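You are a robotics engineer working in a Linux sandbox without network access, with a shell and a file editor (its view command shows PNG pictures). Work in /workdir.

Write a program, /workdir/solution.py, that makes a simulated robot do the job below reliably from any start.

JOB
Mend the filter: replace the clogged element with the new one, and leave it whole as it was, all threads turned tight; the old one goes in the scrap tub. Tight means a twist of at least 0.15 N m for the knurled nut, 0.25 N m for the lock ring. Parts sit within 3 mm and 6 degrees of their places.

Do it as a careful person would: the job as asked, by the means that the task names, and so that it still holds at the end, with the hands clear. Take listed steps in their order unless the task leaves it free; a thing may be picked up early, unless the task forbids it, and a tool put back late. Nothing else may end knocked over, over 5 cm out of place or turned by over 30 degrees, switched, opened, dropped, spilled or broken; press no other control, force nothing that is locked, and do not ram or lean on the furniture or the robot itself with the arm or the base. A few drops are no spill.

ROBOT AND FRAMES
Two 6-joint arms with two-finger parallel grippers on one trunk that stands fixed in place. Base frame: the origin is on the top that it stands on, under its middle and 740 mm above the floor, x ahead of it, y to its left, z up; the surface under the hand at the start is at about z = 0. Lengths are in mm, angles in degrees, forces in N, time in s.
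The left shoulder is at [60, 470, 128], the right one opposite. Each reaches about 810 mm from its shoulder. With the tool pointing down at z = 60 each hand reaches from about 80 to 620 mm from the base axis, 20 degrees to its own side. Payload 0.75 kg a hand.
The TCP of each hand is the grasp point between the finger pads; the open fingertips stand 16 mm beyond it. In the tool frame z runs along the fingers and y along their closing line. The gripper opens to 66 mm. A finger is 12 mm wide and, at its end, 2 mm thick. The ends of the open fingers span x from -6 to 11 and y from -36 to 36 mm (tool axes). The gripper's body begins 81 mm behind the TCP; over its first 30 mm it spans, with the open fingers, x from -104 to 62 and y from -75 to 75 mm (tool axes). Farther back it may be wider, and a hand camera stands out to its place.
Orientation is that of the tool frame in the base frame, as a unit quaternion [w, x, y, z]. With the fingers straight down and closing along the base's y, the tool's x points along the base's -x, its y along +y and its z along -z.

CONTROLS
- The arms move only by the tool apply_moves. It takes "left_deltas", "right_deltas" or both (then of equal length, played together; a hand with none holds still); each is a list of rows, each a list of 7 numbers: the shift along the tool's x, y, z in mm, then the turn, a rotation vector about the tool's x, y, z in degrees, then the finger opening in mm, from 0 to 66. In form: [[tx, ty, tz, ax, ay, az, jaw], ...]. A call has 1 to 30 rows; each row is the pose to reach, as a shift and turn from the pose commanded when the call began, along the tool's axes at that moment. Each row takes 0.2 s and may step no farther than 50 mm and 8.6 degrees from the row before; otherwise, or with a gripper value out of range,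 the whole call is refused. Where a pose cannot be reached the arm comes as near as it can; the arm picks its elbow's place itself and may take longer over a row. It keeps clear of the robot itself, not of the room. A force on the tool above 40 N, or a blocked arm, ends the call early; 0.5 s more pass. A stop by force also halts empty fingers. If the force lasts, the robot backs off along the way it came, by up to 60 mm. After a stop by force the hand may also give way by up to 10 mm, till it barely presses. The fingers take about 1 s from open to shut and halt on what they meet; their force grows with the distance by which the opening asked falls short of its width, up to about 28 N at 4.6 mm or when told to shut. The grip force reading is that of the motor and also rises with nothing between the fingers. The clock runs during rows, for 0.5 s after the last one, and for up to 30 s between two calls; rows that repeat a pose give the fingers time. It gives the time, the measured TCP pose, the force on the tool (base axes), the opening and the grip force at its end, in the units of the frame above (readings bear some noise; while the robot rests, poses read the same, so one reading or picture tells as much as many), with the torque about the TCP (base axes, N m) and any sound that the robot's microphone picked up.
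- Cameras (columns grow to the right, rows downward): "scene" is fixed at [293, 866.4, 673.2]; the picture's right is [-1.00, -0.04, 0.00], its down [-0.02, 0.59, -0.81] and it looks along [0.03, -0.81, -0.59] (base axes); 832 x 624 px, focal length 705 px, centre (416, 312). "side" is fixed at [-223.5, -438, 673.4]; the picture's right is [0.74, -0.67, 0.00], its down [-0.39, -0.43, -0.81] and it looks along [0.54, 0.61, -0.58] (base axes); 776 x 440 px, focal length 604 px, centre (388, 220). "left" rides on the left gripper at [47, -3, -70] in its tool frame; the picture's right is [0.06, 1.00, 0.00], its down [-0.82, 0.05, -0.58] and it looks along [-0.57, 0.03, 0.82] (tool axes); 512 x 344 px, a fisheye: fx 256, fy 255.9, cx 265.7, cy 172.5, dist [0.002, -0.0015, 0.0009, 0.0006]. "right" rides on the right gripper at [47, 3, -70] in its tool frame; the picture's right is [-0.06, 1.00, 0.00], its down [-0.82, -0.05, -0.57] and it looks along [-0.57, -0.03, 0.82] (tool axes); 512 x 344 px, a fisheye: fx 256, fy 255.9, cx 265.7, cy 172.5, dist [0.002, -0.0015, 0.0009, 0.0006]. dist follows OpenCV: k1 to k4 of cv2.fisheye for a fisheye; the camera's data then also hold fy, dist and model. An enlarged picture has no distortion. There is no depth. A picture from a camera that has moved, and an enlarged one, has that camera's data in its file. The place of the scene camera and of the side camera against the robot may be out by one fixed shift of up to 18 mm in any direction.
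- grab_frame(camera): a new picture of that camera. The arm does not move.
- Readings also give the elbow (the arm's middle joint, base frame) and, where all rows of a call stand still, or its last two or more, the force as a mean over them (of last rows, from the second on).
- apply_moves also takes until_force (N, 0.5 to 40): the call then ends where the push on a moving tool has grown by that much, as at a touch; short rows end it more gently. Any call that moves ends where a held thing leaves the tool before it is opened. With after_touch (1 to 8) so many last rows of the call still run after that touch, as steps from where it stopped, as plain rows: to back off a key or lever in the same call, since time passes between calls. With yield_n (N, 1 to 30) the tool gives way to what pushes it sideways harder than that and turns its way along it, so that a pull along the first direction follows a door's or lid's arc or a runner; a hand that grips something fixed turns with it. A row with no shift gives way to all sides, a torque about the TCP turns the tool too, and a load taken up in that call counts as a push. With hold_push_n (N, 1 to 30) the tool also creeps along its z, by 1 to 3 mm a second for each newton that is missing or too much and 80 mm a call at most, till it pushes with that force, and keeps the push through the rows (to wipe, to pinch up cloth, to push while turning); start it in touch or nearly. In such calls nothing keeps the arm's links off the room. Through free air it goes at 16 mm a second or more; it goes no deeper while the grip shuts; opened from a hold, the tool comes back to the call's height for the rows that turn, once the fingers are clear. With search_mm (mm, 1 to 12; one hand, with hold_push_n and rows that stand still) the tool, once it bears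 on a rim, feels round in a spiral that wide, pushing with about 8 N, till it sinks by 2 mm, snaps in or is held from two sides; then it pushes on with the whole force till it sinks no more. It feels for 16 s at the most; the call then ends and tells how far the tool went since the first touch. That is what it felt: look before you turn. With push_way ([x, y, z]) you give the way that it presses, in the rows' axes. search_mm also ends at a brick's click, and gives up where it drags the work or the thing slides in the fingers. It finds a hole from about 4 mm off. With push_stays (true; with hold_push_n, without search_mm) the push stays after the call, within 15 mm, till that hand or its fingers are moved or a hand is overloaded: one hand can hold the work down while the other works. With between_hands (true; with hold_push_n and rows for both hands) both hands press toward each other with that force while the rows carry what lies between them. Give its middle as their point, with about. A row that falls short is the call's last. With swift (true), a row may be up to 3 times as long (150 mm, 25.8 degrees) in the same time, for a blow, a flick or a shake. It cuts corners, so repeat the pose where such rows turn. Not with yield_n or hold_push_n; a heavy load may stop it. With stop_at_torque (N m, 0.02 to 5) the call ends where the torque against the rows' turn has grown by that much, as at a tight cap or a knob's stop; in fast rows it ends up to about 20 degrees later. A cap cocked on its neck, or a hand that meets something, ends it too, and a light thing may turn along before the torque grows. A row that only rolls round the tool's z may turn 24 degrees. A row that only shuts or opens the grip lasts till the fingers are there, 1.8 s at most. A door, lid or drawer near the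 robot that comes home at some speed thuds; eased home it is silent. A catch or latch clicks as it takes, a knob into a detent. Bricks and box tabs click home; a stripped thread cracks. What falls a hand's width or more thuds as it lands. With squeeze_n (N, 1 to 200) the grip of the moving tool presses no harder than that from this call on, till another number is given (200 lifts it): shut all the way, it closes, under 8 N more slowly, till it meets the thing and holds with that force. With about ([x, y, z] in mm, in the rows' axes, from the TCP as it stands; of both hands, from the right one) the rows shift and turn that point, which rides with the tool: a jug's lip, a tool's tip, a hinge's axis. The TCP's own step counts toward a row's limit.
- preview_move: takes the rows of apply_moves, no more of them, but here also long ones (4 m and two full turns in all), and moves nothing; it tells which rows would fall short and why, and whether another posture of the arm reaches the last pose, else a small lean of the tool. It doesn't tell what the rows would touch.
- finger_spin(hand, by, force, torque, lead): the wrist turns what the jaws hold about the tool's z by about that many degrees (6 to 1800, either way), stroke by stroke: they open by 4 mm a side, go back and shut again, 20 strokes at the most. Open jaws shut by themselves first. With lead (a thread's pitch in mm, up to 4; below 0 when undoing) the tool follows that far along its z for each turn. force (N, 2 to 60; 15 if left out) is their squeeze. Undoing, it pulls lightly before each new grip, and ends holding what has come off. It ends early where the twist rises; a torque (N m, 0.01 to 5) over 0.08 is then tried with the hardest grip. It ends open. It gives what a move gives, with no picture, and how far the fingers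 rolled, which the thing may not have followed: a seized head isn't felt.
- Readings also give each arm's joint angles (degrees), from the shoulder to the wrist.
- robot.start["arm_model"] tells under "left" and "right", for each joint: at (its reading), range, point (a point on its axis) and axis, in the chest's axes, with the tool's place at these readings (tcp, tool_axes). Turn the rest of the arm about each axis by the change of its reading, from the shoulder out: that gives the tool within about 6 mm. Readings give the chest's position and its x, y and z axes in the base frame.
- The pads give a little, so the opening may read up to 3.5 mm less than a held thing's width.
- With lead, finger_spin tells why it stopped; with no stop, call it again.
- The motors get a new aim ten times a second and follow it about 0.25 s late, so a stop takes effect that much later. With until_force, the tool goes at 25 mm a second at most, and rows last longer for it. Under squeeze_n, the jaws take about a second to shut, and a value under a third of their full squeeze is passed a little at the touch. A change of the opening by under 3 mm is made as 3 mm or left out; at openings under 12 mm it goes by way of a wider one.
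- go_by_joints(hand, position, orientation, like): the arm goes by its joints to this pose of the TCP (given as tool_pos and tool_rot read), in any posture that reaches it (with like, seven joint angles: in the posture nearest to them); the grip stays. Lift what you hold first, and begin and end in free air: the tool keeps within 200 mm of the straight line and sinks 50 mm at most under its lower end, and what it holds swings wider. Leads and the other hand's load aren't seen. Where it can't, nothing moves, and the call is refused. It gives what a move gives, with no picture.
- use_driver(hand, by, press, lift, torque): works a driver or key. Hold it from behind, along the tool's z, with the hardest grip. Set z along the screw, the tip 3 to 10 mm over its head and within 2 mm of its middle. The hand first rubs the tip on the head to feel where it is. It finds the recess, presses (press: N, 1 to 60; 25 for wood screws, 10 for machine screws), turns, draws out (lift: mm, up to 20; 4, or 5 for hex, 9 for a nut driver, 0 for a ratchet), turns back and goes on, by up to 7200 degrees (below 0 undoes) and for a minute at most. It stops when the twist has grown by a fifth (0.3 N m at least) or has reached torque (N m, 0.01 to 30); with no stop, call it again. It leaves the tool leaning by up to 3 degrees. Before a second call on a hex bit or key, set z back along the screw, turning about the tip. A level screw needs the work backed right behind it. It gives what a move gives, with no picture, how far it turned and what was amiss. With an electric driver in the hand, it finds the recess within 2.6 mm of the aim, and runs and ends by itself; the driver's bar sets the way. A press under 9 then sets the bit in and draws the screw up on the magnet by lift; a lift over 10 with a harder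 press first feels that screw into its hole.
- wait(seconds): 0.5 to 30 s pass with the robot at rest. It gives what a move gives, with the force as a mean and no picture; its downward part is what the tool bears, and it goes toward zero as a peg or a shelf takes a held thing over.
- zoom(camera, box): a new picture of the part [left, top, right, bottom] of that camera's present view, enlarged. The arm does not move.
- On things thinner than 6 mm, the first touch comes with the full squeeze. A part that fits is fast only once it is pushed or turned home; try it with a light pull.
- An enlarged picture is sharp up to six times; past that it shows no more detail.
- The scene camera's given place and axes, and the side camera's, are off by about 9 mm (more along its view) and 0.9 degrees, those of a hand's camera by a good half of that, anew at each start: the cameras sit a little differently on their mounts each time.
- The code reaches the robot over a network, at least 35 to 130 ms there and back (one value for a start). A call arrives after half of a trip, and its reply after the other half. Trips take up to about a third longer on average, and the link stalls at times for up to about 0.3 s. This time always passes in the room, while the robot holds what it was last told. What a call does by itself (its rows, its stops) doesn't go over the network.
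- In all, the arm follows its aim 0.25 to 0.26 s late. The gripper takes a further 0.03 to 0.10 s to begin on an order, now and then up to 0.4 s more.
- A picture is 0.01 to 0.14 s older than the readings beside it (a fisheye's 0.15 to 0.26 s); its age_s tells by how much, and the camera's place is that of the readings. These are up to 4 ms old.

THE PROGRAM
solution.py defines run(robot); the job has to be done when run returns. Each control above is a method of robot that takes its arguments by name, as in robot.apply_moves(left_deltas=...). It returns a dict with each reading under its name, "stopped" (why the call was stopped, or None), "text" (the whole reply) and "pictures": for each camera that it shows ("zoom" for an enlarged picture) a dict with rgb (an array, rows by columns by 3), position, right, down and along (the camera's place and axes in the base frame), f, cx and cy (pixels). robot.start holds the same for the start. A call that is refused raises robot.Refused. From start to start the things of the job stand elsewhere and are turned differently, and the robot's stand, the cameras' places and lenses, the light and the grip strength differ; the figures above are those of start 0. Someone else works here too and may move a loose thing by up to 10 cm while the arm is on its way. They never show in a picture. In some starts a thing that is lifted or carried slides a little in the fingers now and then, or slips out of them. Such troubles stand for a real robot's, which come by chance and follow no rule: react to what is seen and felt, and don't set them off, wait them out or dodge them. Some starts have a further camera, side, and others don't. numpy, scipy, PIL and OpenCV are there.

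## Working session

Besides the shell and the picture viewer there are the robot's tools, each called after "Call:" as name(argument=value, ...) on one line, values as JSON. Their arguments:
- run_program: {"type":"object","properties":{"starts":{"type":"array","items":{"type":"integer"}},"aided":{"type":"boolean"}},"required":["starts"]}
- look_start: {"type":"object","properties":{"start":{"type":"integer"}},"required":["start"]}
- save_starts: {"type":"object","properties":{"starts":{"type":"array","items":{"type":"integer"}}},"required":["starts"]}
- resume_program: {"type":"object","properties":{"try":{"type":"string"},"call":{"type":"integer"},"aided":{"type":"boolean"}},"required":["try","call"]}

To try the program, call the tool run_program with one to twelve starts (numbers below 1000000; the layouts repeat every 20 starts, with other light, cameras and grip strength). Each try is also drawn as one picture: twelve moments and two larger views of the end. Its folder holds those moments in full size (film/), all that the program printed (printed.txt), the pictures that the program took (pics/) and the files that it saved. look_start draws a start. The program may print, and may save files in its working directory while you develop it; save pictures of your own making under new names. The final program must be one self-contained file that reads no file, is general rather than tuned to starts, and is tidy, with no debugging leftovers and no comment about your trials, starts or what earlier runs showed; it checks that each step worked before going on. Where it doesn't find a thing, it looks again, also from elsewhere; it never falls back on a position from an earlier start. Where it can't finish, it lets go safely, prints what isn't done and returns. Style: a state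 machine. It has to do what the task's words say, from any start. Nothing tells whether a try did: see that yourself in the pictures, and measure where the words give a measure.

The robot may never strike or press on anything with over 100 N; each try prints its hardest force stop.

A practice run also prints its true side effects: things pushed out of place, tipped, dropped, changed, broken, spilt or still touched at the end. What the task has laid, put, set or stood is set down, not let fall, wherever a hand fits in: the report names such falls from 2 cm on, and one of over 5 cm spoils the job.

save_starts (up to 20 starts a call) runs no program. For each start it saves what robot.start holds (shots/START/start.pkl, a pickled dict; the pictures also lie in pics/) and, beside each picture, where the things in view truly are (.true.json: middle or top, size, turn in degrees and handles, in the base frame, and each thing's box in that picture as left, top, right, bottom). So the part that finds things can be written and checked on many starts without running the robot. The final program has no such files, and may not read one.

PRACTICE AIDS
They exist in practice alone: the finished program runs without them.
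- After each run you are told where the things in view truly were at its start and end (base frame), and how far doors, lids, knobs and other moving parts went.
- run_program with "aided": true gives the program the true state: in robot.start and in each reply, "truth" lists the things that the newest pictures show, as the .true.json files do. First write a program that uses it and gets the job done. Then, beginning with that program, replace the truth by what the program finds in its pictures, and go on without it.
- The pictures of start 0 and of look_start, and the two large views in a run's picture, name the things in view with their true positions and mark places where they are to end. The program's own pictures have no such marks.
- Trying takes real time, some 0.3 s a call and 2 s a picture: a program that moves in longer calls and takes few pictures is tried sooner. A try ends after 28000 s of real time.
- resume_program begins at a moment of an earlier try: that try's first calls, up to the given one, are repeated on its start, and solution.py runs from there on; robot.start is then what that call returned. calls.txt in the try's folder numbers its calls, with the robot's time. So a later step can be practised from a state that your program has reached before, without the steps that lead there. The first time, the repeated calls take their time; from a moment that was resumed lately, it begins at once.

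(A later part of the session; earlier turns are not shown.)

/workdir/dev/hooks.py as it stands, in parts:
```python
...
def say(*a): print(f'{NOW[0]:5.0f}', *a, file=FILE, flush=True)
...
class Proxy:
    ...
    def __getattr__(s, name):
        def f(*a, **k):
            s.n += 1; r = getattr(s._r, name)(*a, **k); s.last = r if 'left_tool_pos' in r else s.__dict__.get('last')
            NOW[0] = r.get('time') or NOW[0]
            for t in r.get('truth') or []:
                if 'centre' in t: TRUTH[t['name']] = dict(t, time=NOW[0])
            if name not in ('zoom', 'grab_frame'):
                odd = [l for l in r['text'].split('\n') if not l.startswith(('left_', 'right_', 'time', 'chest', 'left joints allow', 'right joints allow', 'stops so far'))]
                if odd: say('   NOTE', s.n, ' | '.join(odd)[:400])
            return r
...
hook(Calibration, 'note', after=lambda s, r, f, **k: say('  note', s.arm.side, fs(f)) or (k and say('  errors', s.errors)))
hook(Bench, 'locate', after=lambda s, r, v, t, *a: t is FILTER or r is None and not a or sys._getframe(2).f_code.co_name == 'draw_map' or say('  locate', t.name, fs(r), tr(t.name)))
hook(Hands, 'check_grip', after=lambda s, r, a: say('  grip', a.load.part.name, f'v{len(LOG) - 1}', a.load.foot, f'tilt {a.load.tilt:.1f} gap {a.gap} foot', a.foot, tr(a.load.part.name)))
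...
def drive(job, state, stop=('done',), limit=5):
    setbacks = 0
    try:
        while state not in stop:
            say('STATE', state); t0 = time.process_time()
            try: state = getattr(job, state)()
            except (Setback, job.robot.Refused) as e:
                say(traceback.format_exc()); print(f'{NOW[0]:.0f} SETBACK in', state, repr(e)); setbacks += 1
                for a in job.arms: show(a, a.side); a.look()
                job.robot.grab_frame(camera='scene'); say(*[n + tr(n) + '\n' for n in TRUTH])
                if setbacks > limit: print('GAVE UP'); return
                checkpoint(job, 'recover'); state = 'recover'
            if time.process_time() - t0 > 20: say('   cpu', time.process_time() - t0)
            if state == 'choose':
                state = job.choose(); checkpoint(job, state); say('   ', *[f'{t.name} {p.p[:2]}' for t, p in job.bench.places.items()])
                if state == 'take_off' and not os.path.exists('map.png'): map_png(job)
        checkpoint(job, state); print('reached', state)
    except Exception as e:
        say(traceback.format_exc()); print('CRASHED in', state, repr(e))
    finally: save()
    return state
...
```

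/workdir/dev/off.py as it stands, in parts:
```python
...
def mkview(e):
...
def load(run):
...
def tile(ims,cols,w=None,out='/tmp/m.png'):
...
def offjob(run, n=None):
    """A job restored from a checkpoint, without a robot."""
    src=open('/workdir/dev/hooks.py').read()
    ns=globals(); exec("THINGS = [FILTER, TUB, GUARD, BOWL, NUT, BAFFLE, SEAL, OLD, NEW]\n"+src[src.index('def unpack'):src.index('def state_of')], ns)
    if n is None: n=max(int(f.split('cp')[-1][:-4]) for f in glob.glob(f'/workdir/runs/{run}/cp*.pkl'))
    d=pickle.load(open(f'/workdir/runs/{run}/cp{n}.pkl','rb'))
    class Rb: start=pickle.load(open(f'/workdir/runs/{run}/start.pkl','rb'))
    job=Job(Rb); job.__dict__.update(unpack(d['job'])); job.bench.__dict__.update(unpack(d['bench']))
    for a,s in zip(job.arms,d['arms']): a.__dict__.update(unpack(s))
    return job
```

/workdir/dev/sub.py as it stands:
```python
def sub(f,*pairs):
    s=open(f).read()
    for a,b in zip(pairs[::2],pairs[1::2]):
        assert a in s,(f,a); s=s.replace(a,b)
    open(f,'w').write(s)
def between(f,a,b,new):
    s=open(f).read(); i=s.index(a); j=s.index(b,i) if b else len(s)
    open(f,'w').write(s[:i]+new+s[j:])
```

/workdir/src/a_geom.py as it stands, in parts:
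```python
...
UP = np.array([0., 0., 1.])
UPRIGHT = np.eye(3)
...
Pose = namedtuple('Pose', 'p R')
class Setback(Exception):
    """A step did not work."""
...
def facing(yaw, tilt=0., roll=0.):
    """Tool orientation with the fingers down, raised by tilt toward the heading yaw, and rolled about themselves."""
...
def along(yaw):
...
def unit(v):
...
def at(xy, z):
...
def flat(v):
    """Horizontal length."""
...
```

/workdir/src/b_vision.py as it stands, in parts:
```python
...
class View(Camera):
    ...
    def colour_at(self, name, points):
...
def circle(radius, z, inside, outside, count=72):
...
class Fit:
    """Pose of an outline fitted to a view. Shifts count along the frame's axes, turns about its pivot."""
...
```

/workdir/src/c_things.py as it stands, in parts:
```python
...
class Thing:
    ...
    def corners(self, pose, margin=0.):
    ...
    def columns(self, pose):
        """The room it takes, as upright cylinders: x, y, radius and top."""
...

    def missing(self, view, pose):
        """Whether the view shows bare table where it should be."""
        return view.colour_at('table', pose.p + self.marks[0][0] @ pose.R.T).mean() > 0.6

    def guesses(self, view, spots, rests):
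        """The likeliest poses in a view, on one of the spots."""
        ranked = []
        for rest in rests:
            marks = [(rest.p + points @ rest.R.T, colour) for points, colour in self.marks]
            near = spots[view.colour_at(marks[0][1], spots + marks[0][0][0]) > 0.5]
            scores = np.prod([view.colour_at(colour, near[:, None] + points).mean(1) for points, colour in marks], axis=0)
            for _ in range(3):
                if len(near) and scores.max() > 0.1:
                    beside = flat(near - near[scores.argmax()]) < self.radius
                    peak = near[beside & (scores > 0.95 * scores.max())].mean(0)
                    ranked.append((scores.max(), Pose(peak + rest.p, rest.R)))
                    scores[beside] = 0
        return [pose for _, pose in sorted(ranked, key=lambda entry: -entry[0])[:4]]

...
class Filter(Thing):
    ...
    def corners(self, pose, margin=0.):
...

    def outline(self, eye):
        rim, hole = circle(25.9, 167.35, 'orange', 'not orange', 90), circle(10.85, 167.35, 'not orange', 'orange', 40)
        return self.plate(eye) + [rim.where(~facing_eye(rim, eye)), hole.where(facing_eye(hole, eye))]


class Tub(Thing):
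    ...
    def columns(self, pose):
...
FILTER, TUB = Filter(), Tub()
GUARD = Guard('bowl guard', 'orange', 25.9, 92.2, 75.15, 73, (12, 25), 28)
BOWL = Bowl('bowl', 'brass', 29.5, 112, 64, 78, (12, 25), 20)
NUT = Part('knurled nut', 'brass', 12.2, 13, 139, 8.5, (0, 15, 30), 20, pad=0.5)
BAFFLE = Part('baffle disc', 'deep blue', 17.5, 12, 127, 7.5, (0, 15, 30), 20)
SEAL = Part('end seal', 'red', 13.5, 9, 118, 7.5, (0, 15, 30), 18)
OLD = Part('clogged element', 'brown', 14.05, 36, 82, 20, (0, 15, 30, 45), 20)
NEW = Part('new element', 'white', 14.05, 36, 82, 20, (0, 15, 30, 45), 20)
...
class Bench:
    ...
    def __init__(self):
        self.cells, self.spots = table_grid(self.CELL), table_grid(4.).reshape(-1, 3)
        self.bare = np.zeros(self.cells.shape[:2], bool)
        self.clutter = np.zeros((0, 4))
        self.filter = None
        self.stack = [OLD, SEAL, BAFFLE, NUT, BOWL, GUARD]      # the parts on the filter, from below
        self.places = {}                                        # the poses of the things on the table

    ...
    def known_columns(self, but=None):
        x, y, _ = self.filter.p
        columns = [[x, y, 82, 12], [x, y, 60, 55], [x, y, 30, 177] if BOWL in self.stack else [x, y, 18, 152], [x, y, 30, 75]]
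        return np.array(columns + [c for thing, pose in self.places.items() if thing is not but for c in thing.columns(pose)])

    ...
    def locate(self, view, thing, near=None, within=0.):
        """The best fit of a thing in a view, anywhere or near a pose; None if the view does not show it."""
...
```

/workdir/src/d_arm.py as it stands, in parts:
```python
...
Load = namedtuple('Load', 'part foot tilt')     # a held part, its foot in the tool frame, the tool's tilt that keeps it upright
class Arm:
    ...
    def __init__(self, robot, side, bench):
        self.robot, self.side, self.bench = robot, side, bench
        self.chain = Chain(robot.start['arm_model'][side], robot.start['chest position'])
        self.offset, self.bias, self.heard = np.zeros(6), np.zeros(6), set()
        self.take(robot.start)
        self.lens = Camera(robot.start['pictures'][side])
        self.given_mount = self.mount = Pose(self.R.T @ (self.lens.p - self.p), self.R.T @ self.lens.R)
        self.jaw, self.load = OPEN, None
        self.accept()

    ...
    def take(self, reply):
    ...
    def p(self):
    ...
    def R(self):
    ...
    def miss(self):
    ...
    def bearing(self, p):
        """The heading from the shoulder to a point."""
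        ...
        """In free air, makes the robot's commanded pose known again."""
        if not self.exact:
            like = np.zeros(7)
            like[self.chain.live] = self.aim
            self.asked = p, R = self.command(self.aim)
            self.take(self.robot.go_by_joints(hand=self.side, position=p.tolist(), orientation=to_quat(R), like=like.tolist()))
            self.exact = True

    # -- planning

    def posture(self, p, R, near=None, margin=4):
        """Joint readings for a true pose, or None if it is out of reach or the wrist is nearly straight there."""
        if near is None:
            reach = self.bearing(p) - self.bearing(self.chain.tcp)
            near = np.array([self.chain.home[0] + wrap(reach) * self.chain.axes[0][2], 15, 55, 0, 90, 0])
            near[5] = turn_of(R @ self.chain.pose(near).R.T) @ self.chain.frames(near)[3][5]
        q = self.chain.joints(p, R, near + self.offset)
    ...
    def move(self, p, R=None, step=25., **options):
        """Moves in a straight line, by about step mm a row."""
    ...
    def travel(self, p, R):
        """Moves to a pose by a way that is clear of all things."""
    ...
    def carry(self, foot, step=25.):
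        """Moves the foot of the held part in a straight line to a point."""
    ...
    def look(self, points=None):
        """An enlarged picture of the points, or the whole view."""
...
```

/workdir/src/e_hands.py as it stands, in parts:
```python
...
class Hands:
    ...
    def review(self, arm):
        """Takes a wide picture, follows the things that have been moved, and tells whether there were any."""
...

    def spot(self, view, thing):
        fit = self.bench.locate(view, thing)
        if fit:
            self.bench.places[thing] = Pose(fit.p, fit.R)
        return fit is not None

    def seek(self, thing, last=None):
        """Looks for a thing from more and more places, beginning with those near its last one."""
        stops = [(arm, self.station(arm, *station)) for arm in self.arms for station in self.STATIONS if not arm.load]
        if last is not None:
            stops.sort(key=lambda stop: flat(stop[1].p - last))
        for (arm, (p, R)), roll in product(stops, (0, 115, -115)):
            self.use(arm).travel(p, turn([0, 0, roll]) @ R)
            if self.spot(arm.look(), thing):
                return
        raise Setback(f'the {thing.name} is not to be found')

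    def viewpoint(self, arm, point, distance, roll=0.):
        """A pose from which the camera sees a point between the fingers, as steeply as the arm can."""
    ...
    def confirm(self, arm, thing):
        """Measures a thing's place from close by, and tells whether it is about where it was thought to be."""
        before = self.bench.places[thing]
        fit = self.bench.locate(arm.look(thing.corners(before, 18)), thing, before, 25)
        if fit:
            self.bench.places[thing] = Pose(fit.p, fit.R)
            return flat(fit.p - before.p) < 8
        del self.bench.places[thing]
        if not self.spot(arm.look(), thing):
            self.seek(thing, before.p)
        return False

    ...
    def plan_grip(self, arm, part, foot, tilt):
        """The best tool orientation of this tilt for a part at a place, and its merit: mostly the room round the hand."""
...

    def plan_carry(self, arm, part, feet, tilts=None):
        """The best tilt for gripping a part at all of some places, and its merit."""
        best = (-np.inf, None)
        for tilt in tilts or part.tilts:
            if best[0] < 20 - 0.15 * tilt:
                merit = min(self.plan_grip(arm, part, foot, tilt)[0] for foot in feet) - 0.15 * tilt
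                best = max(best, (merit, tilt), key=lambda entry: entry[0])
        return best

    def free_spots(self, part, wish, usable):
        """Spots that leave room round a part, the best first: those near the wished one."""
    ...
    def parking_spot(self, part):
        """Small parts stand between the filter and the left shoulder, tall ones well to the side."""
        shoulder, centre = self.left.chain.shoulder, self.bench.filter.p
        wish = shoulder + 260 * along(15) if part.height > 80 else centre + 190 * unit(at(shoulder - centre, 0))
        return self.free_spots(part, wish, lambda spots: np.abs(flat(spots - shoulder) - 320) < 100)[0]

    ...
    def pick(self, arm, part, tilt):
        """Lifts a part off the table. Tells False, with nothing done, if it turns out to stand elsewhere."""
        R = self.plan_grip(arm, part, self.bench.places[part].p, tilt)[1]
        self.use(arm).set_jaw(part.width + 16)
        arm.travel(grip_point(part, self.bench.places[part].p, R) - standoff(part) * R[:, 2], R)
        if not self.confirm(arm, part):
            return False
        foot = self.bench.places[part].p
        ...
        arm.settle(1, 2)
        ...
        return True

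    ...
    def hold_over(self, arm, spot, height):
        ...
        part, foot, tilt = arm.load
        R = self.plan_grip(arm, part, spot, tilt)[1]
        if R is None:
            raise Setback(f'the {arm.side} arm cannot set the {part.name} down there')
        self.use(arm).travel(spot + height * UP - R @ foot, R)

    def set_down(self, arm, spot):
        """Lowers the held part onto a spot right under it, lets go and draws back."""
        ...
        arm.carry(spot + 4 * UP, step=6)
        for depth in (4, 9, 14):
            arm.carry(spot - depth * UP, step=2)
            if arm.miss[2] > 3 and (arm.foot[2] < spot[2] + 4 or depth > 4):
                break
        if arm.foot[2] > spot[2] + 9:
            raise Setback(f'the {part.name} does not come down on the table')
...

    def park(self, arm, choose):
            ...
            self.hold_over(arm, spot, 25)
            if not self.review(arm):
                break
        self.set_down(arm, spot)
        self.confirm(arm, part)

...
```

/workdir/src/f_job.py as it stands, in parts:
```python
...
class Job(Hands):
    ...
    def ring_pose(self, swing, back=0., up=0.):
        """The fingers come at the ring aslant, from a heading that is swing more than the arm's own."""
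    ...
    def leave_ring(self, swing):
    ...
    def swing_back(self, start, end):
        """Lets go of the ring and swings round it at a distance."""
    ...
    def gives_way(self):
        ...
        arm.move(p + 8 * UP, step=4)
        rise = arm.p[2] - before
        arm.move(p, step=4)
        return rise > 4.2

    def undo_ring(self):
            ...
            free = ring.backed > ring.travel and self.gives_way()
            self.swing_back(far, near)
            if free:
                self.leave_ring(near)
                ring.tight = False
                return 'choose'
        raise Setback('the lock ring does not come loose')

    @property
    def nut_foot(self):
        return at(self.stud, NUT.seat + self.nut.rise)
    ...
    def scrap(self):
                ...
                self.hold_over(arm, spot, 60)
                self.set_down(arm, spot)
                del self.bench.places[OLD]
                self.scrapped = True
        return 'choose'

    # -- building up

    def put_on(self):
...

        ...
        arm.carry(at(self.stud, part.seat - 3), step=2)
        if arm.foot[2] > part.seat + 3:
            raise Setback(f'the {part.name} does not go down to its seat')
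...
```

View /tmp/m.png

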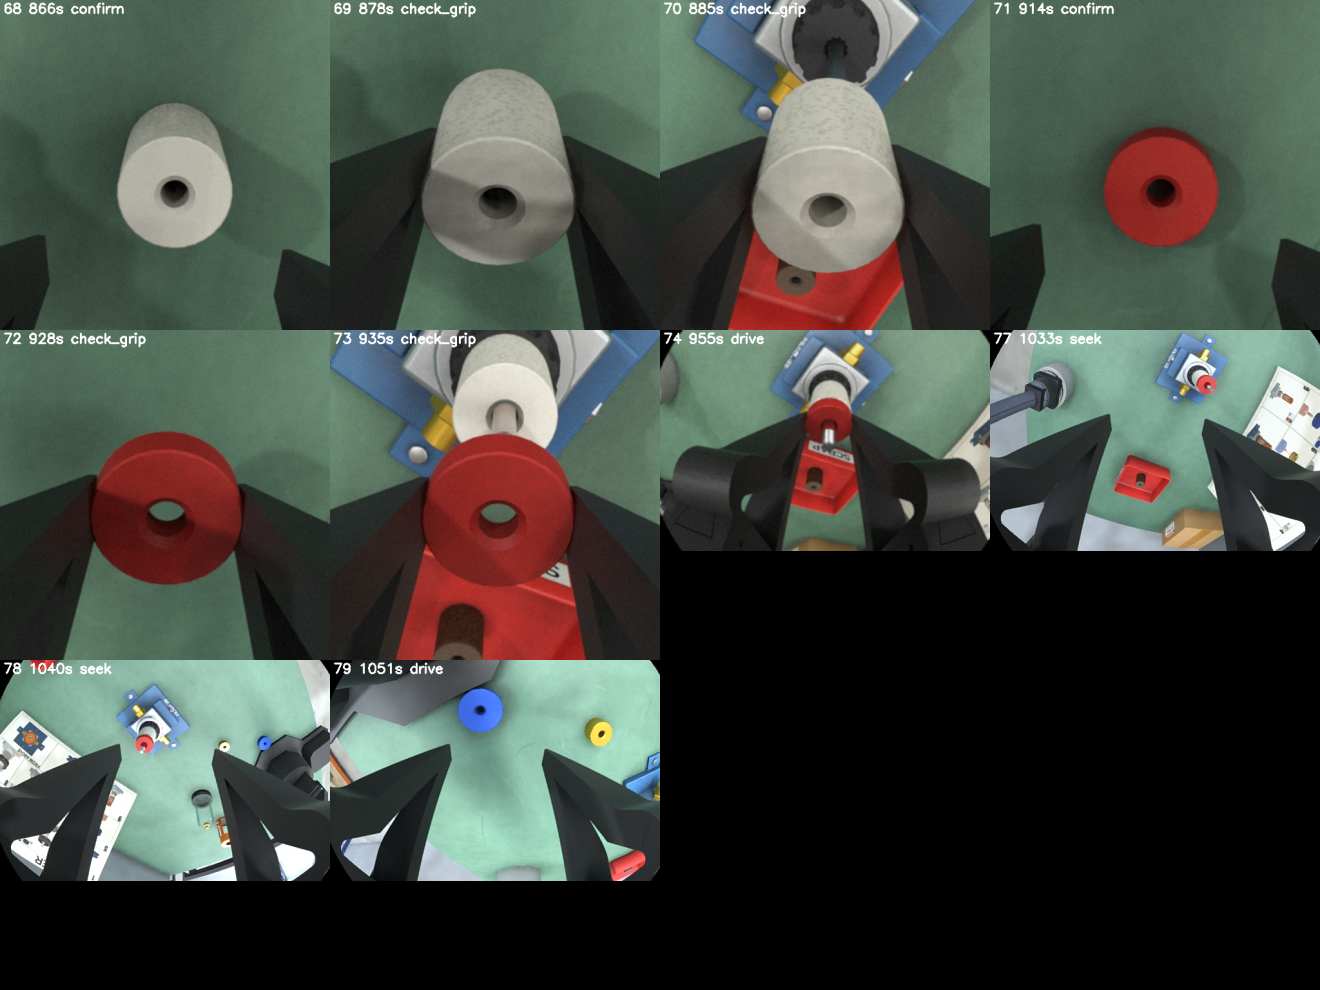

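```bash
cd /workdir && cat > /tmp/v.py <<'EOF'
exec(open('dev/off.py').read())
import re
parts={p.name:p for p in (GUARD,BOWL,NUT,BAFFLE,SEAL,OLD,NEW)}
for run in sorted(glob.glob('runs/026_start*')):
    if not os.path.exists(run+'/views.pkl'): continue
    L=load(run.split('/')[1]); log=open(run+'/log.txt').read()
    for k,e in enumerate(L):
        if not e['tag'].endswith('check_grip') or not e['load']: continue
        m=re.search(rf'grip .* v{k} .*foot \[(.*?)\] \[truth \[(.*?), (.*?)\] z(.*?) yaw \S+ tilt (\d+)',log)
        if not m: continue
        name,foot,tilt=e['load']; part=parts[name]; v=mkview(e); R=e['tR']
        start=Pose(e['tp']+R@foot,R@facing(0,tilt).T)
        wide=Fit(v,part.free_outline,start,[8,.5,8,.01,.01,.01],9,R,part.hold)
        nar=Fit(v,part.free_outline,start,[.6,.5,.6,.01,.01,.01],1.5,R,part.hold)
        d=R.T@(wide.p-nar.p); tz=float(m[4])
        if np.linalg.norm(d)>1.2 or abs(nar.p[2]-tz)>2.6 or wide.share<.5:
            print(run[-7:],k,f'{name:16s} wide n={wide.count:3d} s={wide.share:.2f} x={wide.x[:3]} dz={wide.p[2]-tz:5.1f} | narrow n={nar.count:3d} x={nar.x[:3]} dz={nar.p[2]-tz:5.1f} tilt {tilt} {m[5]}')
EOF
python3 /tmp/v.py; grep -h "SEEK\|REVIEW" runs/026*/log.txt | cut -c1-60 | head -30
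```

```text
_start0 94 clogged element  wide n= 40 s=0.38 x=[ 0.82  0.26 -4.07] dz=  4.7 | narrow n= 42 x=[ 0.13  0.02 -0.67] dz=  1.3 tilt 0 0
_start1 33 bowl guard       wide n= 60 s=0.67 x=[-5.91  0.17  7.2 ] dz=  1.5 | narrow n= 29 x=[0.49 0.55 1.41] dz=  5.9 tilt 12 4
_start1 35 bowl             wide n= 98 s=0.63 x=[ 2.28  0.13 -1.89] dz=  2.2 | narrow n= 84 x=[ 1.22  0.19 -0.97] dz=  1.5 tilt 12 1
_start1 37 bowl             wide n=106 s=0.67 x=[-4.05  0.07  3.64] dz=  1.1 | narrow n=101 x=[-0.27 -0.03  0.47] dz=  3.4 tilt 12 2
_start1 67 knurled nut      wide n= 71 s=0.85 x=[ 0.63 -0.12  4.28] dz=  2.6 | narrow n= 66 x=[ 0.77 -0.09  3.97] dz=  2.9 tilt 0 8
_start1 69 bowl             wide n=127 s=0.81 x=[-0.19 -0.    0.89] dz=  3.0 | narrow n=138 x=[-0.19  0.    0.76] dz=  3.1 tilt 12 1
_start1 72 bowl guard       wide n= 72 s=0.81 x=[0.06 0.28 0.34] dz=  3.2 | narrow n= 72 x=[0.06 0.28 0.33] dz=  3.2 tilt 12 0
start13 64 clogged element  wide n= 29 s=0.27 x=[  3.31   0.38 -11.03] dz= 12.6 | narrow n= 43 x=[ 0.05 -0.02 -0.28] dz=  1.9 tilt 0 0
start15 64 clogged element  wide n= 21 s=0.20 x=[  5.04   1.02 -18.77] dz= 19.9 | narrow n= 43 x=[ 0.08 -0.05 -0.38] dz=  1.5 tilt 0 1
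start15 66 new element      wide n= 52 s=0.49 x=[ 0.52  0.2  -0.39] dz=  0.2 | narrow n= 52 x=[ 0.51  0.2  -0.38] dz=  0.2 tilt 45 0
start15 67 new element      wide n= 43 s=0.41 x=[ 0.22 -0.02  0.19] dz=  1.0 | narrow n= 42 x=[ 0.22 -0.03  0.2 ] dz=  1.0 tilt 45 0
_start3 35 bowl             wide n= 95 s=0.61 x=[ 2.1   0.76 -1.07] dz=  1.3 | narrow n= 85 x=[0.53 0.89 0.28] dz=  0.3 tilt 12 1
_start3 37 bowl             wide n= 94 s=0.59 x=[-4.1   0.21  3.16] dz= -2.6 | narrow n= 96 x=[ 0.43 -0.23 -0.41] dz= -0.0 tilt 12 2
_start4 64 clogged element  wide n= 44 s=0.42 x=[ 0.57  0.01 -2.28] dz=  3.2 | narrow n= 39 x=[ 0.38  0.02 -1.59] dz=  2.6 tilt 0 0
_start4 70 new element      wide n= 40 s=0.38 x=[ 0.21  0.04 -0.43] dz=  1.0 | narrow n= 41 x=[ 0.14  0.02 -0.12] dz=  0.9 tilt 45 0
_start5 35 bowl             wide n= 97 s=0.62 x=[ 1.88  0.78 -1.82] dz=  1.8 | narrow n= 86 x=[ 0.2   0.89 -0.27] dz=  0.6 tilt 12 1
_start5 37 bowl             wide n= 87 s=0.55 x=[-3.96  0.14  3.54] dz=  0.4 | narrow n= 92 x=[ 0.28  0.05 -0.28] dz=  3.3 tilt 12 1
_start5 56 clogged element  wide n= 38 s=0.36 x=[ 1.29 -0.38 -4.58] dz=  3.3 | narrow n= 42 x=[ 0.25 -0.09 -0.79] dz= -0.5 tilt 0 0
_start5 74 bowl guard       wide n= 66 s=0.73 x=[-0.18  0.08  6.16] dz=  0.7 | narrow n= 26 x=[-0.12 -0.06  1.24] dz=  5.5 tilt 12 1
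_start6 33 bowl guard       wide n= 73 s=0.82 x=[ 0.22  0.11 -0.04] dz=  3.5 | narrow n= 73 x=[ 0.22  0.11 -0.03] dz=  3.5 tilt 12 1
_start6 35 bowl             wide n= 92 s=0.58 x=[2.99 1.42 6.64] dz=  1.6 | narrow n= 27 x=[-0.81 -0.54  0.95] dz=  8.0 tilt 12 1
_start6 37 bowl             wide n=100 s=0.63 x=[-1.27 -0.08  1.44] dz=  3.1 | narrow n=107 x=[-0.31 -0.05  0.5 ] dz=  3.9 tilt 12 0
_start6 55 clogged element  wide n= 78 s=0.74 x=[ 0.   -0.01 -0.01] dz= -2.7 | narrow n= 78 x=[ 0.   -0.01 -0.01] dz= -2.7 tilt 0 0
_start6 60 clogged element  wide n= 35 s=0.33 x=[ 2.18 -0.89 -8.17] dz=  8.1 | narrow n= 45 x=[ 0.13  0.02 -0.51] dz=  0.5 tilt 0 0
_start6 77 bowl guard       wide n= 73 s=0.82 x=[ 0.37 -0.72 -0.1 ] dz=  3.9 | narrow n= 74 x=[ 0.37 -0.71 -0.09] dz=  3.9 tilt 12 0
_start7 35 bowl             wide n= 94 s=0.59 x=[-1.65 -0.22  1.09] dz= -0.0 | narrow n= 95 x=[-0.02 -0.24 -0.31] dz=  1.0 tilt 12 0
_start7 61 end seal         wide n= 39 s=0.49 x=[ 0.04 -0.03 -0.12] dz=  0.5 | narrow n= 38 x=[-0.01 -0.02  0.05] dz=  0.3 tilt 0 0
_start7 73 end seal         wide n= 32 s=0.40 x=[ 1.18  0.   -3.57] dz=  3.5 | narrow n= 34 x=[-0.02  0.02 -0.04] dz= -0.0 tilt 0 0
_start9 33 bowl guard       wide n= 76 s=0.85 x=[-0.02  0.03  0.02] dz=  5.8 | narrow n= 76 x=[-0.02  0.02  0.02] dz=  5.8 tilt 12 1
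_start9 37 bowl             wide n=111 s=0.70 x=[-3.55  0.07  2.46] dz=  3.7 | narrow n=101 x=[ 0.13 -0.04 -0.09] dz=  5.5 tilt 12 1
_start9 62 clogged element  wide n= 76 s=0.72 x=[-0.04  0.01  0.04] dz= -2.8 | narrow n= 76 x=[-0.03  0.01  0.04] dz= -2.8 tilt 0 1
_start9 68 clogged element  wide n= 25 s=0.24 x=[  4.81  -0.41 -14.39] dz= 16.4 | narrow n= 41 x=[ 0.15 -0.05 -0.5 ] dz=  2.5 tilt 0 0
_start9 70 new element      wide n=100 s=0.94 x=[ 0.41 -1.22  0.06] dz= -3.4 | narrow n=100 x=[ 0.41 -1.22  0.06] dz= -3.4 tilt 0 0
  880   SEEK new element
  874   SEEK scrap tub
  980   SEEK scrap tub
 1005   SEEK scrap tub
 1116   SEEK scrap tub
 1028   SEEK baffle disc
```

```bash
cd /workdir && for s in runs/026_start*; do echo -n "$(date -r $s/film.png +%H:%M) "; done; echo; for s in runs/026_start*; do echo "$s $(grep -c 'slow settle' $s/log.txt) cpu: $(grep ' cpu ' $s/log.txt | awk '{printf "%d ", $3}') nut: $(awk '/STATE tighten_nut/{f=1} /STATE put_on/{f=0} f&&/twist/{printf "%s ", $3}' $s/log.txt | awk '{printf "n=%d first %s %s %s last ", NF, $5,$6,$7; for(i=NF-7;i<=NF;i++) printf "%s ", $i}') ring: $(awk '/STATE tighten_ring/{f=1} /STATE put_on/{f=0} f&&/twist/{printf "%s ", $3}' $s/log.txt | awk '{printf "n=%d ", NF; for(i=NF-6;i<=NF;i++) printf "%s ", $i}')"; done | cut -c9-; grep -h "gives_way" runs/026_start*/log.txt | awk '{print $3}' | sort | uniq -c
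```

```text
00:00 00:00 00:00 00:00 00:00 00:00 00:00 00:00 00:00 00:00 00:00 00:00 
_start0 7 cpu:  nut: n=53 first 0.11 0.10 0.08 last 0.10 0.09 0.10 0.11 0.04 0.04 0.37 0.38  ring: n=41 0.15 0.10 0.00 0.34 0.67 0.39 0.42 
_start1 6 cpu:  nut: n=55 first 0.07 0.08 0.10 last 0.06 0.10 0.10 0.17 0.08 -0.04 0.39 0.49  ring: n=38 0.18 0.11 0.11 0.27 0.63 0.38 -0.04 
_start13 1 cpu:  nut: n=54 first 0.07 0.08 0.08 last 0.15 0.04 0.10 0.14 0.25 0.30 0.38 0.47  ring: n=39 -0.05 0.08 0.03 0.07 1.03 0.37 0.22 
_start15 8 cpu:  nut: n=55 first 0.10 0.11 0.07 last 0.13 0.12 0.12 -0.05 0.35 0.34 0.46 0.49  ring: n=40 0.09 0.07 0.14 0.07 0.18 0.16 0.58 
_start2 4 cpu:  nut: n=53 first 0.08 0.06 0.09 last 0.11 0.07 0.07 0.08 0.09 0.27 0.35 0.41  ring: n=44 0.01 0.02 -0.05 0.21 0.67 0.44 0.29 
_start3 1 cpu:  nut: n=54 first 0.07 0.05 0.07 last 0.09 0.05 0.04 0.11 0.04 0.29 0.34 0.42  ring: n=39 0.07 0.09 -0.02 0.25 0.42 0.29 0.53 
_start4 4 cpu:  nut: n=58 first 0.05 0.12 0.12 last 0.18 0.24 0.22 0.24 0.29 0.33 0.36 0.47  ring: n=40 -0.06 -0.03 0.00 0.40 0.47 0.52 0.90 
_start5 0 cpu:  nut: n=56 first 0.05 0.06 0.04 last 0.09 0.06 0.06 0.15 0.40 0.26 0.43 0.60  ring: n=40 0.04 -0.01 0.22 0.49 0.39 0.45 0.86 
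_start6 8 cpu:  nut: n=57 first 0.11 0.07 0.06 last 0.13 0.20 0.26 0.25 0.27 0.33 0.37 0.43  ring: n=42 0.09 0.19 0.47 0.42 0.60 0.37 0.60 
_start7 4 cpu:  nut:  ring: 
_start8 3 cpu:  nut:  ring: 
_start9 2 cpu:  nut:  ring: 
      1 False
     26 True
```

```bash
cd /workdir && for s in 15 1 4 2; do echo "== $s"; awk '/STATE tighten_ring/{f=1} /STATE put_on/{f=0} f&&/twist/' runs/026_start$s/log.txt | tail -7 | cut -c1-150; done; python3 - <<'EOF'
import json,glob,re
for s in (0,1,2,3,4,5,6,13,15):
    fs=sorted(glob.glob(f'/workdir/runs/026_start{s}/pics/*.true.json'))
    if s==0: print(len(fs), glob.glob(f'/workdir/runs/026_start{s}/pics/*')[:4])
EOF
```

```text
== 15
 1485     twist 0.09 miss [ 0.5  -0.3   0.24] gap 57.7
 1487     twist 0.07 miss [ 0.37 -0.49  0.3 ] gap 57.7
 1500     twist 0.14 miss [-0.47 -0.06 -0.5 ] gap 57.9
 1501     twist 0.07 miss [-0.35  0.26 -0.38] gap 57.9
 1503     twist 0.18 miss [ 1.03  1.1  -0.49] gap 57.9
 1504     twist 0.16 miss [ 4.34  1.95 -0.3 ] gap 56.9
 1516     twist 0.58 miss [ 1.75  2.85 -0.14] gap 57.7 [truth [320.0, 150.0] z55.0 yaw -35.0 tilt 0 age 0]
== 1
 1418     twist 0.18 miss [-1.69  1.02  0.21] gap 57.5
 1420     twist 0.11 miss [-1.53  0.62  0.47] gap 57.5
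 1421     twist 0.11 miss [-1.25  1.03  0.74] gap 57.5
 1422     twist 0.27 miss [-0.87  1.09  0.8 ] gap 57.5
 1435     twist 0.63 miss [-1.42  0.04 -0.17] gap 57.5 [truth [320.0, 150.0] z55.0 yaw -9.0 tilt 0 age 0]
 1445     twist 0.38 miss [0.31 2.03 0.1 ] gap 57.8 [truth [320.0, 150.0] z55.0 yaw -13.0 tilt 0 age 0]
 1447     twist -0.04 miss [1.72 3.45 0.28] gap 57.3
== 4
 1516     twist -0.06 miss [-0.31 -0.07  1.87] gap 57.7
 1517     twist -0.03 miss [-0.35  0.17  1.94] gap 57.7
 1530     twist 0.00 miss [ 0.14 -0.37  0.19] gap 57.5
 1532     twist 0.40 miss [ 0.02 -0.34 -0.02] gap 57.5 [truth [320.0, 50.0] z55.0 yaw -26.0 tilt 0 age 0]
 1533     twist 0.47 miss [ 0.98  0.28 -0.01] gap 57.3 [truth [320.0, 50.0] z55.0 yaw -33.0 tilt 0 age 0]
 1534     twist 0.52 miss [3.9  1.33 0.01] gap 57.1 [truth [320.0, 50.0] z55.0 yaw -37.0 tilt 0 age 0]
 1548     twist 0.90 miss [3.18 2.86 1.  ] gap 57.0 [truth [320.0, 50.0] z55.0 yaw -37.0 tilt 0 age 0]
== 2
 1434     twist 0.01 miss [ 0.35  0.11 -0.28] gap 57.4
 1435     twist 0.02 miss [ 0.34  0.05 -0.06] gap 57.4
 1436     twist -0.05 miss [ 0.54 -0.17 -0.19] gap 57.4
 1438     twist 0.21 miss [ 0.52 -0.1  -0.19] gap 57.4
 1439     twist 0.67 miss [ 3.18 -0.59 -0.31] gap 57.1 [truth [320.0, 50.0] z55.0 yaw -68.0 tilt 0 age 0]
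 1451     twist 0.44 miss [ 1.79  2.36 -1.62] gap 57.4 [truth [320.0, 50.0] z55.0 yaw -69.0 tilt 0 age 0]
 1453     twist 0.29 miss [ 6.42  4.88 -1.45] gap 56.4
0 ['/workdir/runs/026_start0/pics/669_zoom.json', '/workdir/runs/026_start0/pics/408_zoom.png', '/workdir/runs/026_start0/pics/298_zoom.json', '/workdir/runs/026_start0/pics/090_right.png']
```

```bash
cd /workdir && grep -l "SEEK new" runs/026*/log.txt; grep -h -B4 -A8 "SEEK new" runs/026*/log.txt | cut -c1-200; grep -h "locate.*None" runs/026_start[0-79]*/log.txt | cut -c1-120
```

```text
runs/026_start4/log.txt
  864     scrap tub [ 346.29 -278.72] new element [ 288.67 -147.26] bowl guard [317.2  540.53] bowl [300.04 388.42] knurled nut [224.69 209.04] baffle disc [163.96 241.55] end seal [165.57 165.07]
  864 STATE put_on
  864   plan left new element [ 288.67 -147.26   -0.05] 15.5 30
  878   locate new element None [truth [349.0, -178.0] z0.0 yaw -143.0 tilt 0 age 0]
  880   SEEK new element
  893   locate new element v67 p=[ 346.21 -176.32   -0.02] n=105 share=0.99 miss=0.21 x=[ 0.21 -0.32 -0.02  0.   -0.   -0.  ] [truth [349.0, -178.0] z0.0 yaw -143.0 tilt 0 age 0]
  893   plan left new element [ 346.21 -176.32   -0.02] 12.0 45
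  908   locate new element v68 p=[ 350.1  -175.91    1.02] n=56 share=0.53 miss=0.22 x=[-0.09 -1.74  1.04 -0.   -0.   -0.  ] [truth [349.0, -178.0] z0.0 yaw -143.0 tilt 0 age 0]
  917   gripped      p=[ 348.91 -171.5    32.6 ] dp=[ 0.8  -0.11 -0.09] dR=[ 0.03 -0.04  0.05] q6=-4.0 F=[-0.6  1.2 -0.4] M=[-0.07 -0.03  0.02] gap=26.3 foot=[ 350.1  -175.91    1.02]
  919     carry [ 350.1  -175.91   26.02] miss [ 0.27  0.72 -1.85] F [-3.8  4.8 -0.7]
  920   grip new element v69 [18.97 -0.05 25.18] tilt 45.0 gap 26.3 foot [ 350.95 -174.99   24.84] [truth [349.0, -177.0] z23.0 yaw -142.0 tilt 0 age 0]
  921 CHECKPOINT put_on call 526 []
  921     scrap tub [ 346.29 -278.72] bowl guard [317.2  540.53] bowl [300.04 388.42] knurled nut [224.69 209.04] baffle disc [163.96 241.55] end seal [165.57 165.07]
  820   locate scrap tub None [truth [350.0, -180.0] z0.0 yaw -90.0 tilt 0 age 0]
  825   locate scrap tub None [truth [350.0, -180.0] z0.0 yaw -90.0 tilt 0 age 0]
  830   locate scrap tub None [truth [350.0, -180.0] z0.0 yaw -90.0 tilt 0 age 0]
  835   locate scrap tub None [truth [350.0, -180.0] z0.0 yaw -90.0 tilt 0 age 0]
  840   locate scrap tub None [truth [350.0, -180.0] z0.0 yaw -90.0 tilt 0 age 0]
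  846   locate scrap tub None [truth [350.0, -180.0] z0.0 yaw -90.0 tilt 0 age 0]
  850   locate scrap tub None [truth [350.0, -180.0] z0.0 yaw -90.0 tilt 0 age 0]
  856   locate scrap tub None [truth [350.0, -180.0] z0.0 yaw -90.0 tilt 0 age 0]
  860   locate scrap tub None [truth [350.0, -180.0] z0.0 yaw -90.0 tilt 0 age 0]
  866   locate scrap tub None [truth [350.0, -180.0] z0.0 yaw -90.0 tilt 0 age 0]
  871   locate scrap tub None [truth [350.0, -180.0] z0.0 yaw -90.0 tilt 0 age 0]
  876   locate scrap tub None [truth [350.0, -180.0] z0.0 yaw -90.0 tilt 0 age 0]
  881   locate scrap tub None [truth [350.0, -180.0] z0.0 yaw -90.0 tilt 0 age 0]
  886   locate scrap tub None [truth [350.0, -180.0] z0.0 yaw -90.0 tilt 0 age 0]
  891   locate scrap tub None [truth [350.0, -180.0] z0.0 yaw -90.0 tilt 0 age 0]
  896   locate scrap tub None [truth [350.0, -180.0] z0.0 yaw -90.0 tilt 0 age 0]
  901   locate scrap tub None [truth [350.0, -180.0] z0.0 yaw -90.0 tilt 0 age 0]
  774   locate new element None [truth [356.0, -167.0] z0.0 yaw -74.0 tilt 0 age 0]
  878   locate new element None [truth [349.0, -178.0] z0.0 yaw -143.0 tilt 0 age 0]
 1026   locate baffle disc None [truth [85.0, 349.0] z0.0 yaw -119.0 tilt 0 age 0]
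```

```bash
cd /workdir && cat > /tmp/ed.py <<'EOF'
exec(open('dev/sub.py').read())
sub('src/c_things.py',
'''        return view.colour_at('table', pose.p + self.marks[0][0] @ pose.R.T).mean() > 0.6
''', '''        return view.colour_at('table', pose.p + self.marks[0][0] @ pose.R.T).mean() > 0.6
''',
'''            near = spots[view.colour_at(marks[0][1], spots + marks[0][0][0]) > 0.5]
''', '''            near = spots[view.colour_at(marks[0][1], spots[:, None] + marks[0][0][:len(marks[0][0]) // 2:3]).max(1) > 0.5]
''',
'''    def outline(self, eye):
        faces =''', '''    def missing(self, view, pose):
        return view.colour_at('table', pose.p + 42 * self.square @ pose.R.T + self.floor * UP).mean() > 0.1

    def outline(self, eye):
        faces =''',
"        self.filter = None\n", "        self.filter, self.plinths = None, []\n",
"        return np.array(columns + [c", "        return np.array(columns + self.plinths + [c")
sub('src/d_arm.py', "        self.take(robot.start)\n", "        bench.plinths.append([*self.chain.shoulder[:2], 62, 175])\n        self.take(robot.start)\n")
f='src/e_hands.py'
between(f, "    def spot(self, view, thing):", "    def seek(", '''    def spot(self, view, thing, near=None):
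        fit = self.bench.locate(view, thing, near, 25)
        if fit:
            self.bench.places[thing] = Pose(fit.p, fit.R)
        return fit is not None

''')
between(f, "        before = self.bench.places[thing]\n", "    # -- planning", '''        before = self.bench.places.pop(thing)
        if self.spot(arm.look(thing.corners(before, 18)), thing, before) or self.spot(arm.look(), thing):
            return flat(self.bench.places[thing].p - before.p) < 8
        self.seek(thing, before.p)
        return False

    def check_grip(self, arm):
        """Measures where the held part is in the fingers: about where it was, or slid by some way."""
        part, foot, tilt = arm.load
        view = arm.look(part.corners(Pose(arm.foot, arm.R @ facing(0, tilt).T), 10))
        if arm.gap < part.width - 7:
            raise Setback(f'the {part.name} has left the hand')
        pose = Pose(arm.foot, arm.R @ facing(0, tilt).T)
        near, slid = (Fit(view, part.free_outline, pose, [sigma, .5, sigma, .01, .01, .01], doubt, arm.R, part.hold)
                      for sigma, doubt in ((0.6, 1.5), (8, 9)))
        fit = slid if slid.count > 1.2 * near.count else near
        if fit.share > 0.3:
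            arm.load = Load(part, arm.R.T @ (fit.p - arm.p), tilt)

''')
sub(f, '''        wish = shoulder + 260 * along(15) if part.height > 80 else centre + 190 * unit(at(shoulder - centre, 0))
        return self.free_spots(part, wish, lambda spots: np.abs(flat(spots - shoulder) - 320) < 100)[0]''',
'''        wish = shoulder + 290 * along(15) if part.height > 80 else centre + 210 * along(self.left.bearing(centre) - 150)
        return self.free_spots(part, wish, lambda spots: np.abs(flat(spots - shoulder) - 365) < 85)[0]''',
'''"""Small parts stand between the filter and the left shoulder, tall ones well to the side."""''', '''"""Small parts stand near the filter, tall ones well to the side."""''',
'''        for depth in (4, 9, 14):
            arm.carry(spot - depth * UP, step=2)
            if arm.miss[2] > 3 and (arm.foot[2] < spot[2] + 4 or depth > 4):
                break
''', '''        for depth in (4, 7, 10, 13):
            arm.carry(spot - depth * UP, step=2)
            if arm.force[2] > 5 or arm.miss[2] > 1.5 and arm.foot[2] < spot[2] + 4:
                break
''',
'''    def plan_carry(self''', '''    def orientation(self, arm, part, foot, tilt):
        R = self.plan_grip(arm, part, foot, tilt)[1]
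        if R is None:
            raise Setback(f'the {arm.side} arm cannot hold the {part.name} there')
        return R

    def plan_carry(self''',
"        R = self.plan_grip(arm, part, self.bench.places[part].p, tilt)[1]\n", "        R = self.orientation(arm, part, self.bench.places[part].p, tilt)\n",
'''        R = self.plan_grip(arm, part, spot, tilt)[1]
        if R is None:
            raise Setback(f'the {arm.side} arm cannot set the {part.name} down there')
''', "        R = self.orientation(arm, part, spot, tilt)\n")
f='src/f_job.py'
sub(f, '''        rise = arm.p[2] - before
        arm.move(p, step=4)
        return rise > 4.2
''', '''        if arm.p[2] - before > 4.2:
            return True
        arm.move(p, step=4)
        return False
''',
'''            self.swing_back(far, near)
            if free:
                self.leave_ring(near)
                ring.tight = False
                return 'choose'
''', '''            if free:
                self.left.move(*self.ring_pose(far), step=4)
            self.swing_back(far, near)
            if free:
                self.leave_ring(near)
                ring.tight = False
                return 'choose'
''',
"        if arm.foot[2] > part.seat + 3:", "        if arm.foot[2] > part.seat + 5.5:",
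'''                self.set_down(arm, spot)
                del self.bench.places[OLD]
                self.scrapped = True
''', '''                if not self.review(arm):
                    self.set_down(arm, spot)
                    self.check_scrap(arm)
''',
'''    # -- building up
''', '''    def check_scrap(self, arm):
        """Looks whether the old element has come to stand in the tub."""
        foot = self.bench.places.pop(OLD).p
        arm.travel(*self.viewpoint(arm, foot, 220))
        self.confirm(arm, TUB)
        tub = self.bench.places[TUB]
        self.scrapped = np.abs(tub.R.T @ (foot - tub.p)).max() < 50 or not self.spot(arm.look(), OLD)

    # -- building up
''')
sub('dev/hooks.py', "            s.n += 1;", "            if NOW[0] > 2500: raise RuntimeError('too long')\n            s.n += 1;",
"    setbacks = 0\n", "    setbacks = steps = 0\n", "            say('STATE', state);", "            steps += 1; assert steps < 70\n            say('STATE', state);",
"r is None and not a or", "r is None and not (a and a[0]) or")
EOF
python3 /tmp/ed.py && dev/mk.sh s2 && cat > /tmp/v.py <<'EOF'
exec(open('dev/off.py').read())
import time
ims=[]
for s in (0,1,2,3,5,7,9,15):
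    run=f'026_start{s}'; log=open(f'runs/{run}/log.txt').read()
    n=int(re.search(r'CHECKPOINT take_off call (\d+)',log)[1]); job=offjob(run,n); b=job.bench
    b.plinths=[[*a.chain.shoulder[:2],62,175] for a in job.arms]
    out=[]
    for part in (GUARD,BOWL,NUT,BAFFLE,SEAL):
        b.stack.remove(part); p=job.parking_spot(part); m=job.plan_carry(job.left,part,[p]); b.places[part]=Pose(p,UPRIGHT); out.append(f'{p[:2]} {m[0]:.0f}/{m[1]}')
    print(s,*out)
    im=np.full((900,1400,3),255,np.uint8); P=lambda x,y:(int(800-y),int(800-x))
    for x,y,r,h in b.columns(): cv2.circle(im,P(x,y),int(r),(int(230-h*.8),)*3,-1)
    for x,y,r,h in b.known_columns(): cv2.circle(im,P(x,y),int(r),(0,0,255),3)
    ims.append(im)
tile(ims,4,380)
EOF
python3 /tmp/v.py
```

```text
0 [345. 540.] 18/12 [330. 690.] 18/12 [120. 195.] 20/0 [ 60. 165.] 20/0 [150. 135.] 20/0
1 [345. 540.] 18/12 [330. 690.] 18/12 [120. 195.] 20/0 [ 60. 165.] 20/0 [150. 135.] 20/0
2 [345. 540.] 18/12 [330. 390.] 18/12 [135. 150.] 20/0 [195. 120.] 19/0 [165. 210.] 20/0
3 [345. 540.] 18/12 [330. 690.] 18/12 [120. 195.] 20/0 [ 45. 180.] 20/0 [105. 120.] 20/0
5 [345. 540.] 18/12 [330. 690.] 18/12 [120. 195.] 20/0 [ 45. 180.] 20/0 [105. 120.] 19/0
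7 [345. 540.] 18/12 [330. 690.] 18/12 [120. 195.] 20/0 [ 45. 180.] 20/0 [105. 120.] 19/0
9 [345. 540.] 18/12 [330. 690.] 18/12 [120. 195.] 20/0 [ 45. 180.] 20/0 [ 90. 120.] 19/0
15 [345. 540.] 18/12 [330. 690.] 18/12 [120. 195.] 20/0 [ 60. 165.] 20/0 [150. 135.] 20/0
```

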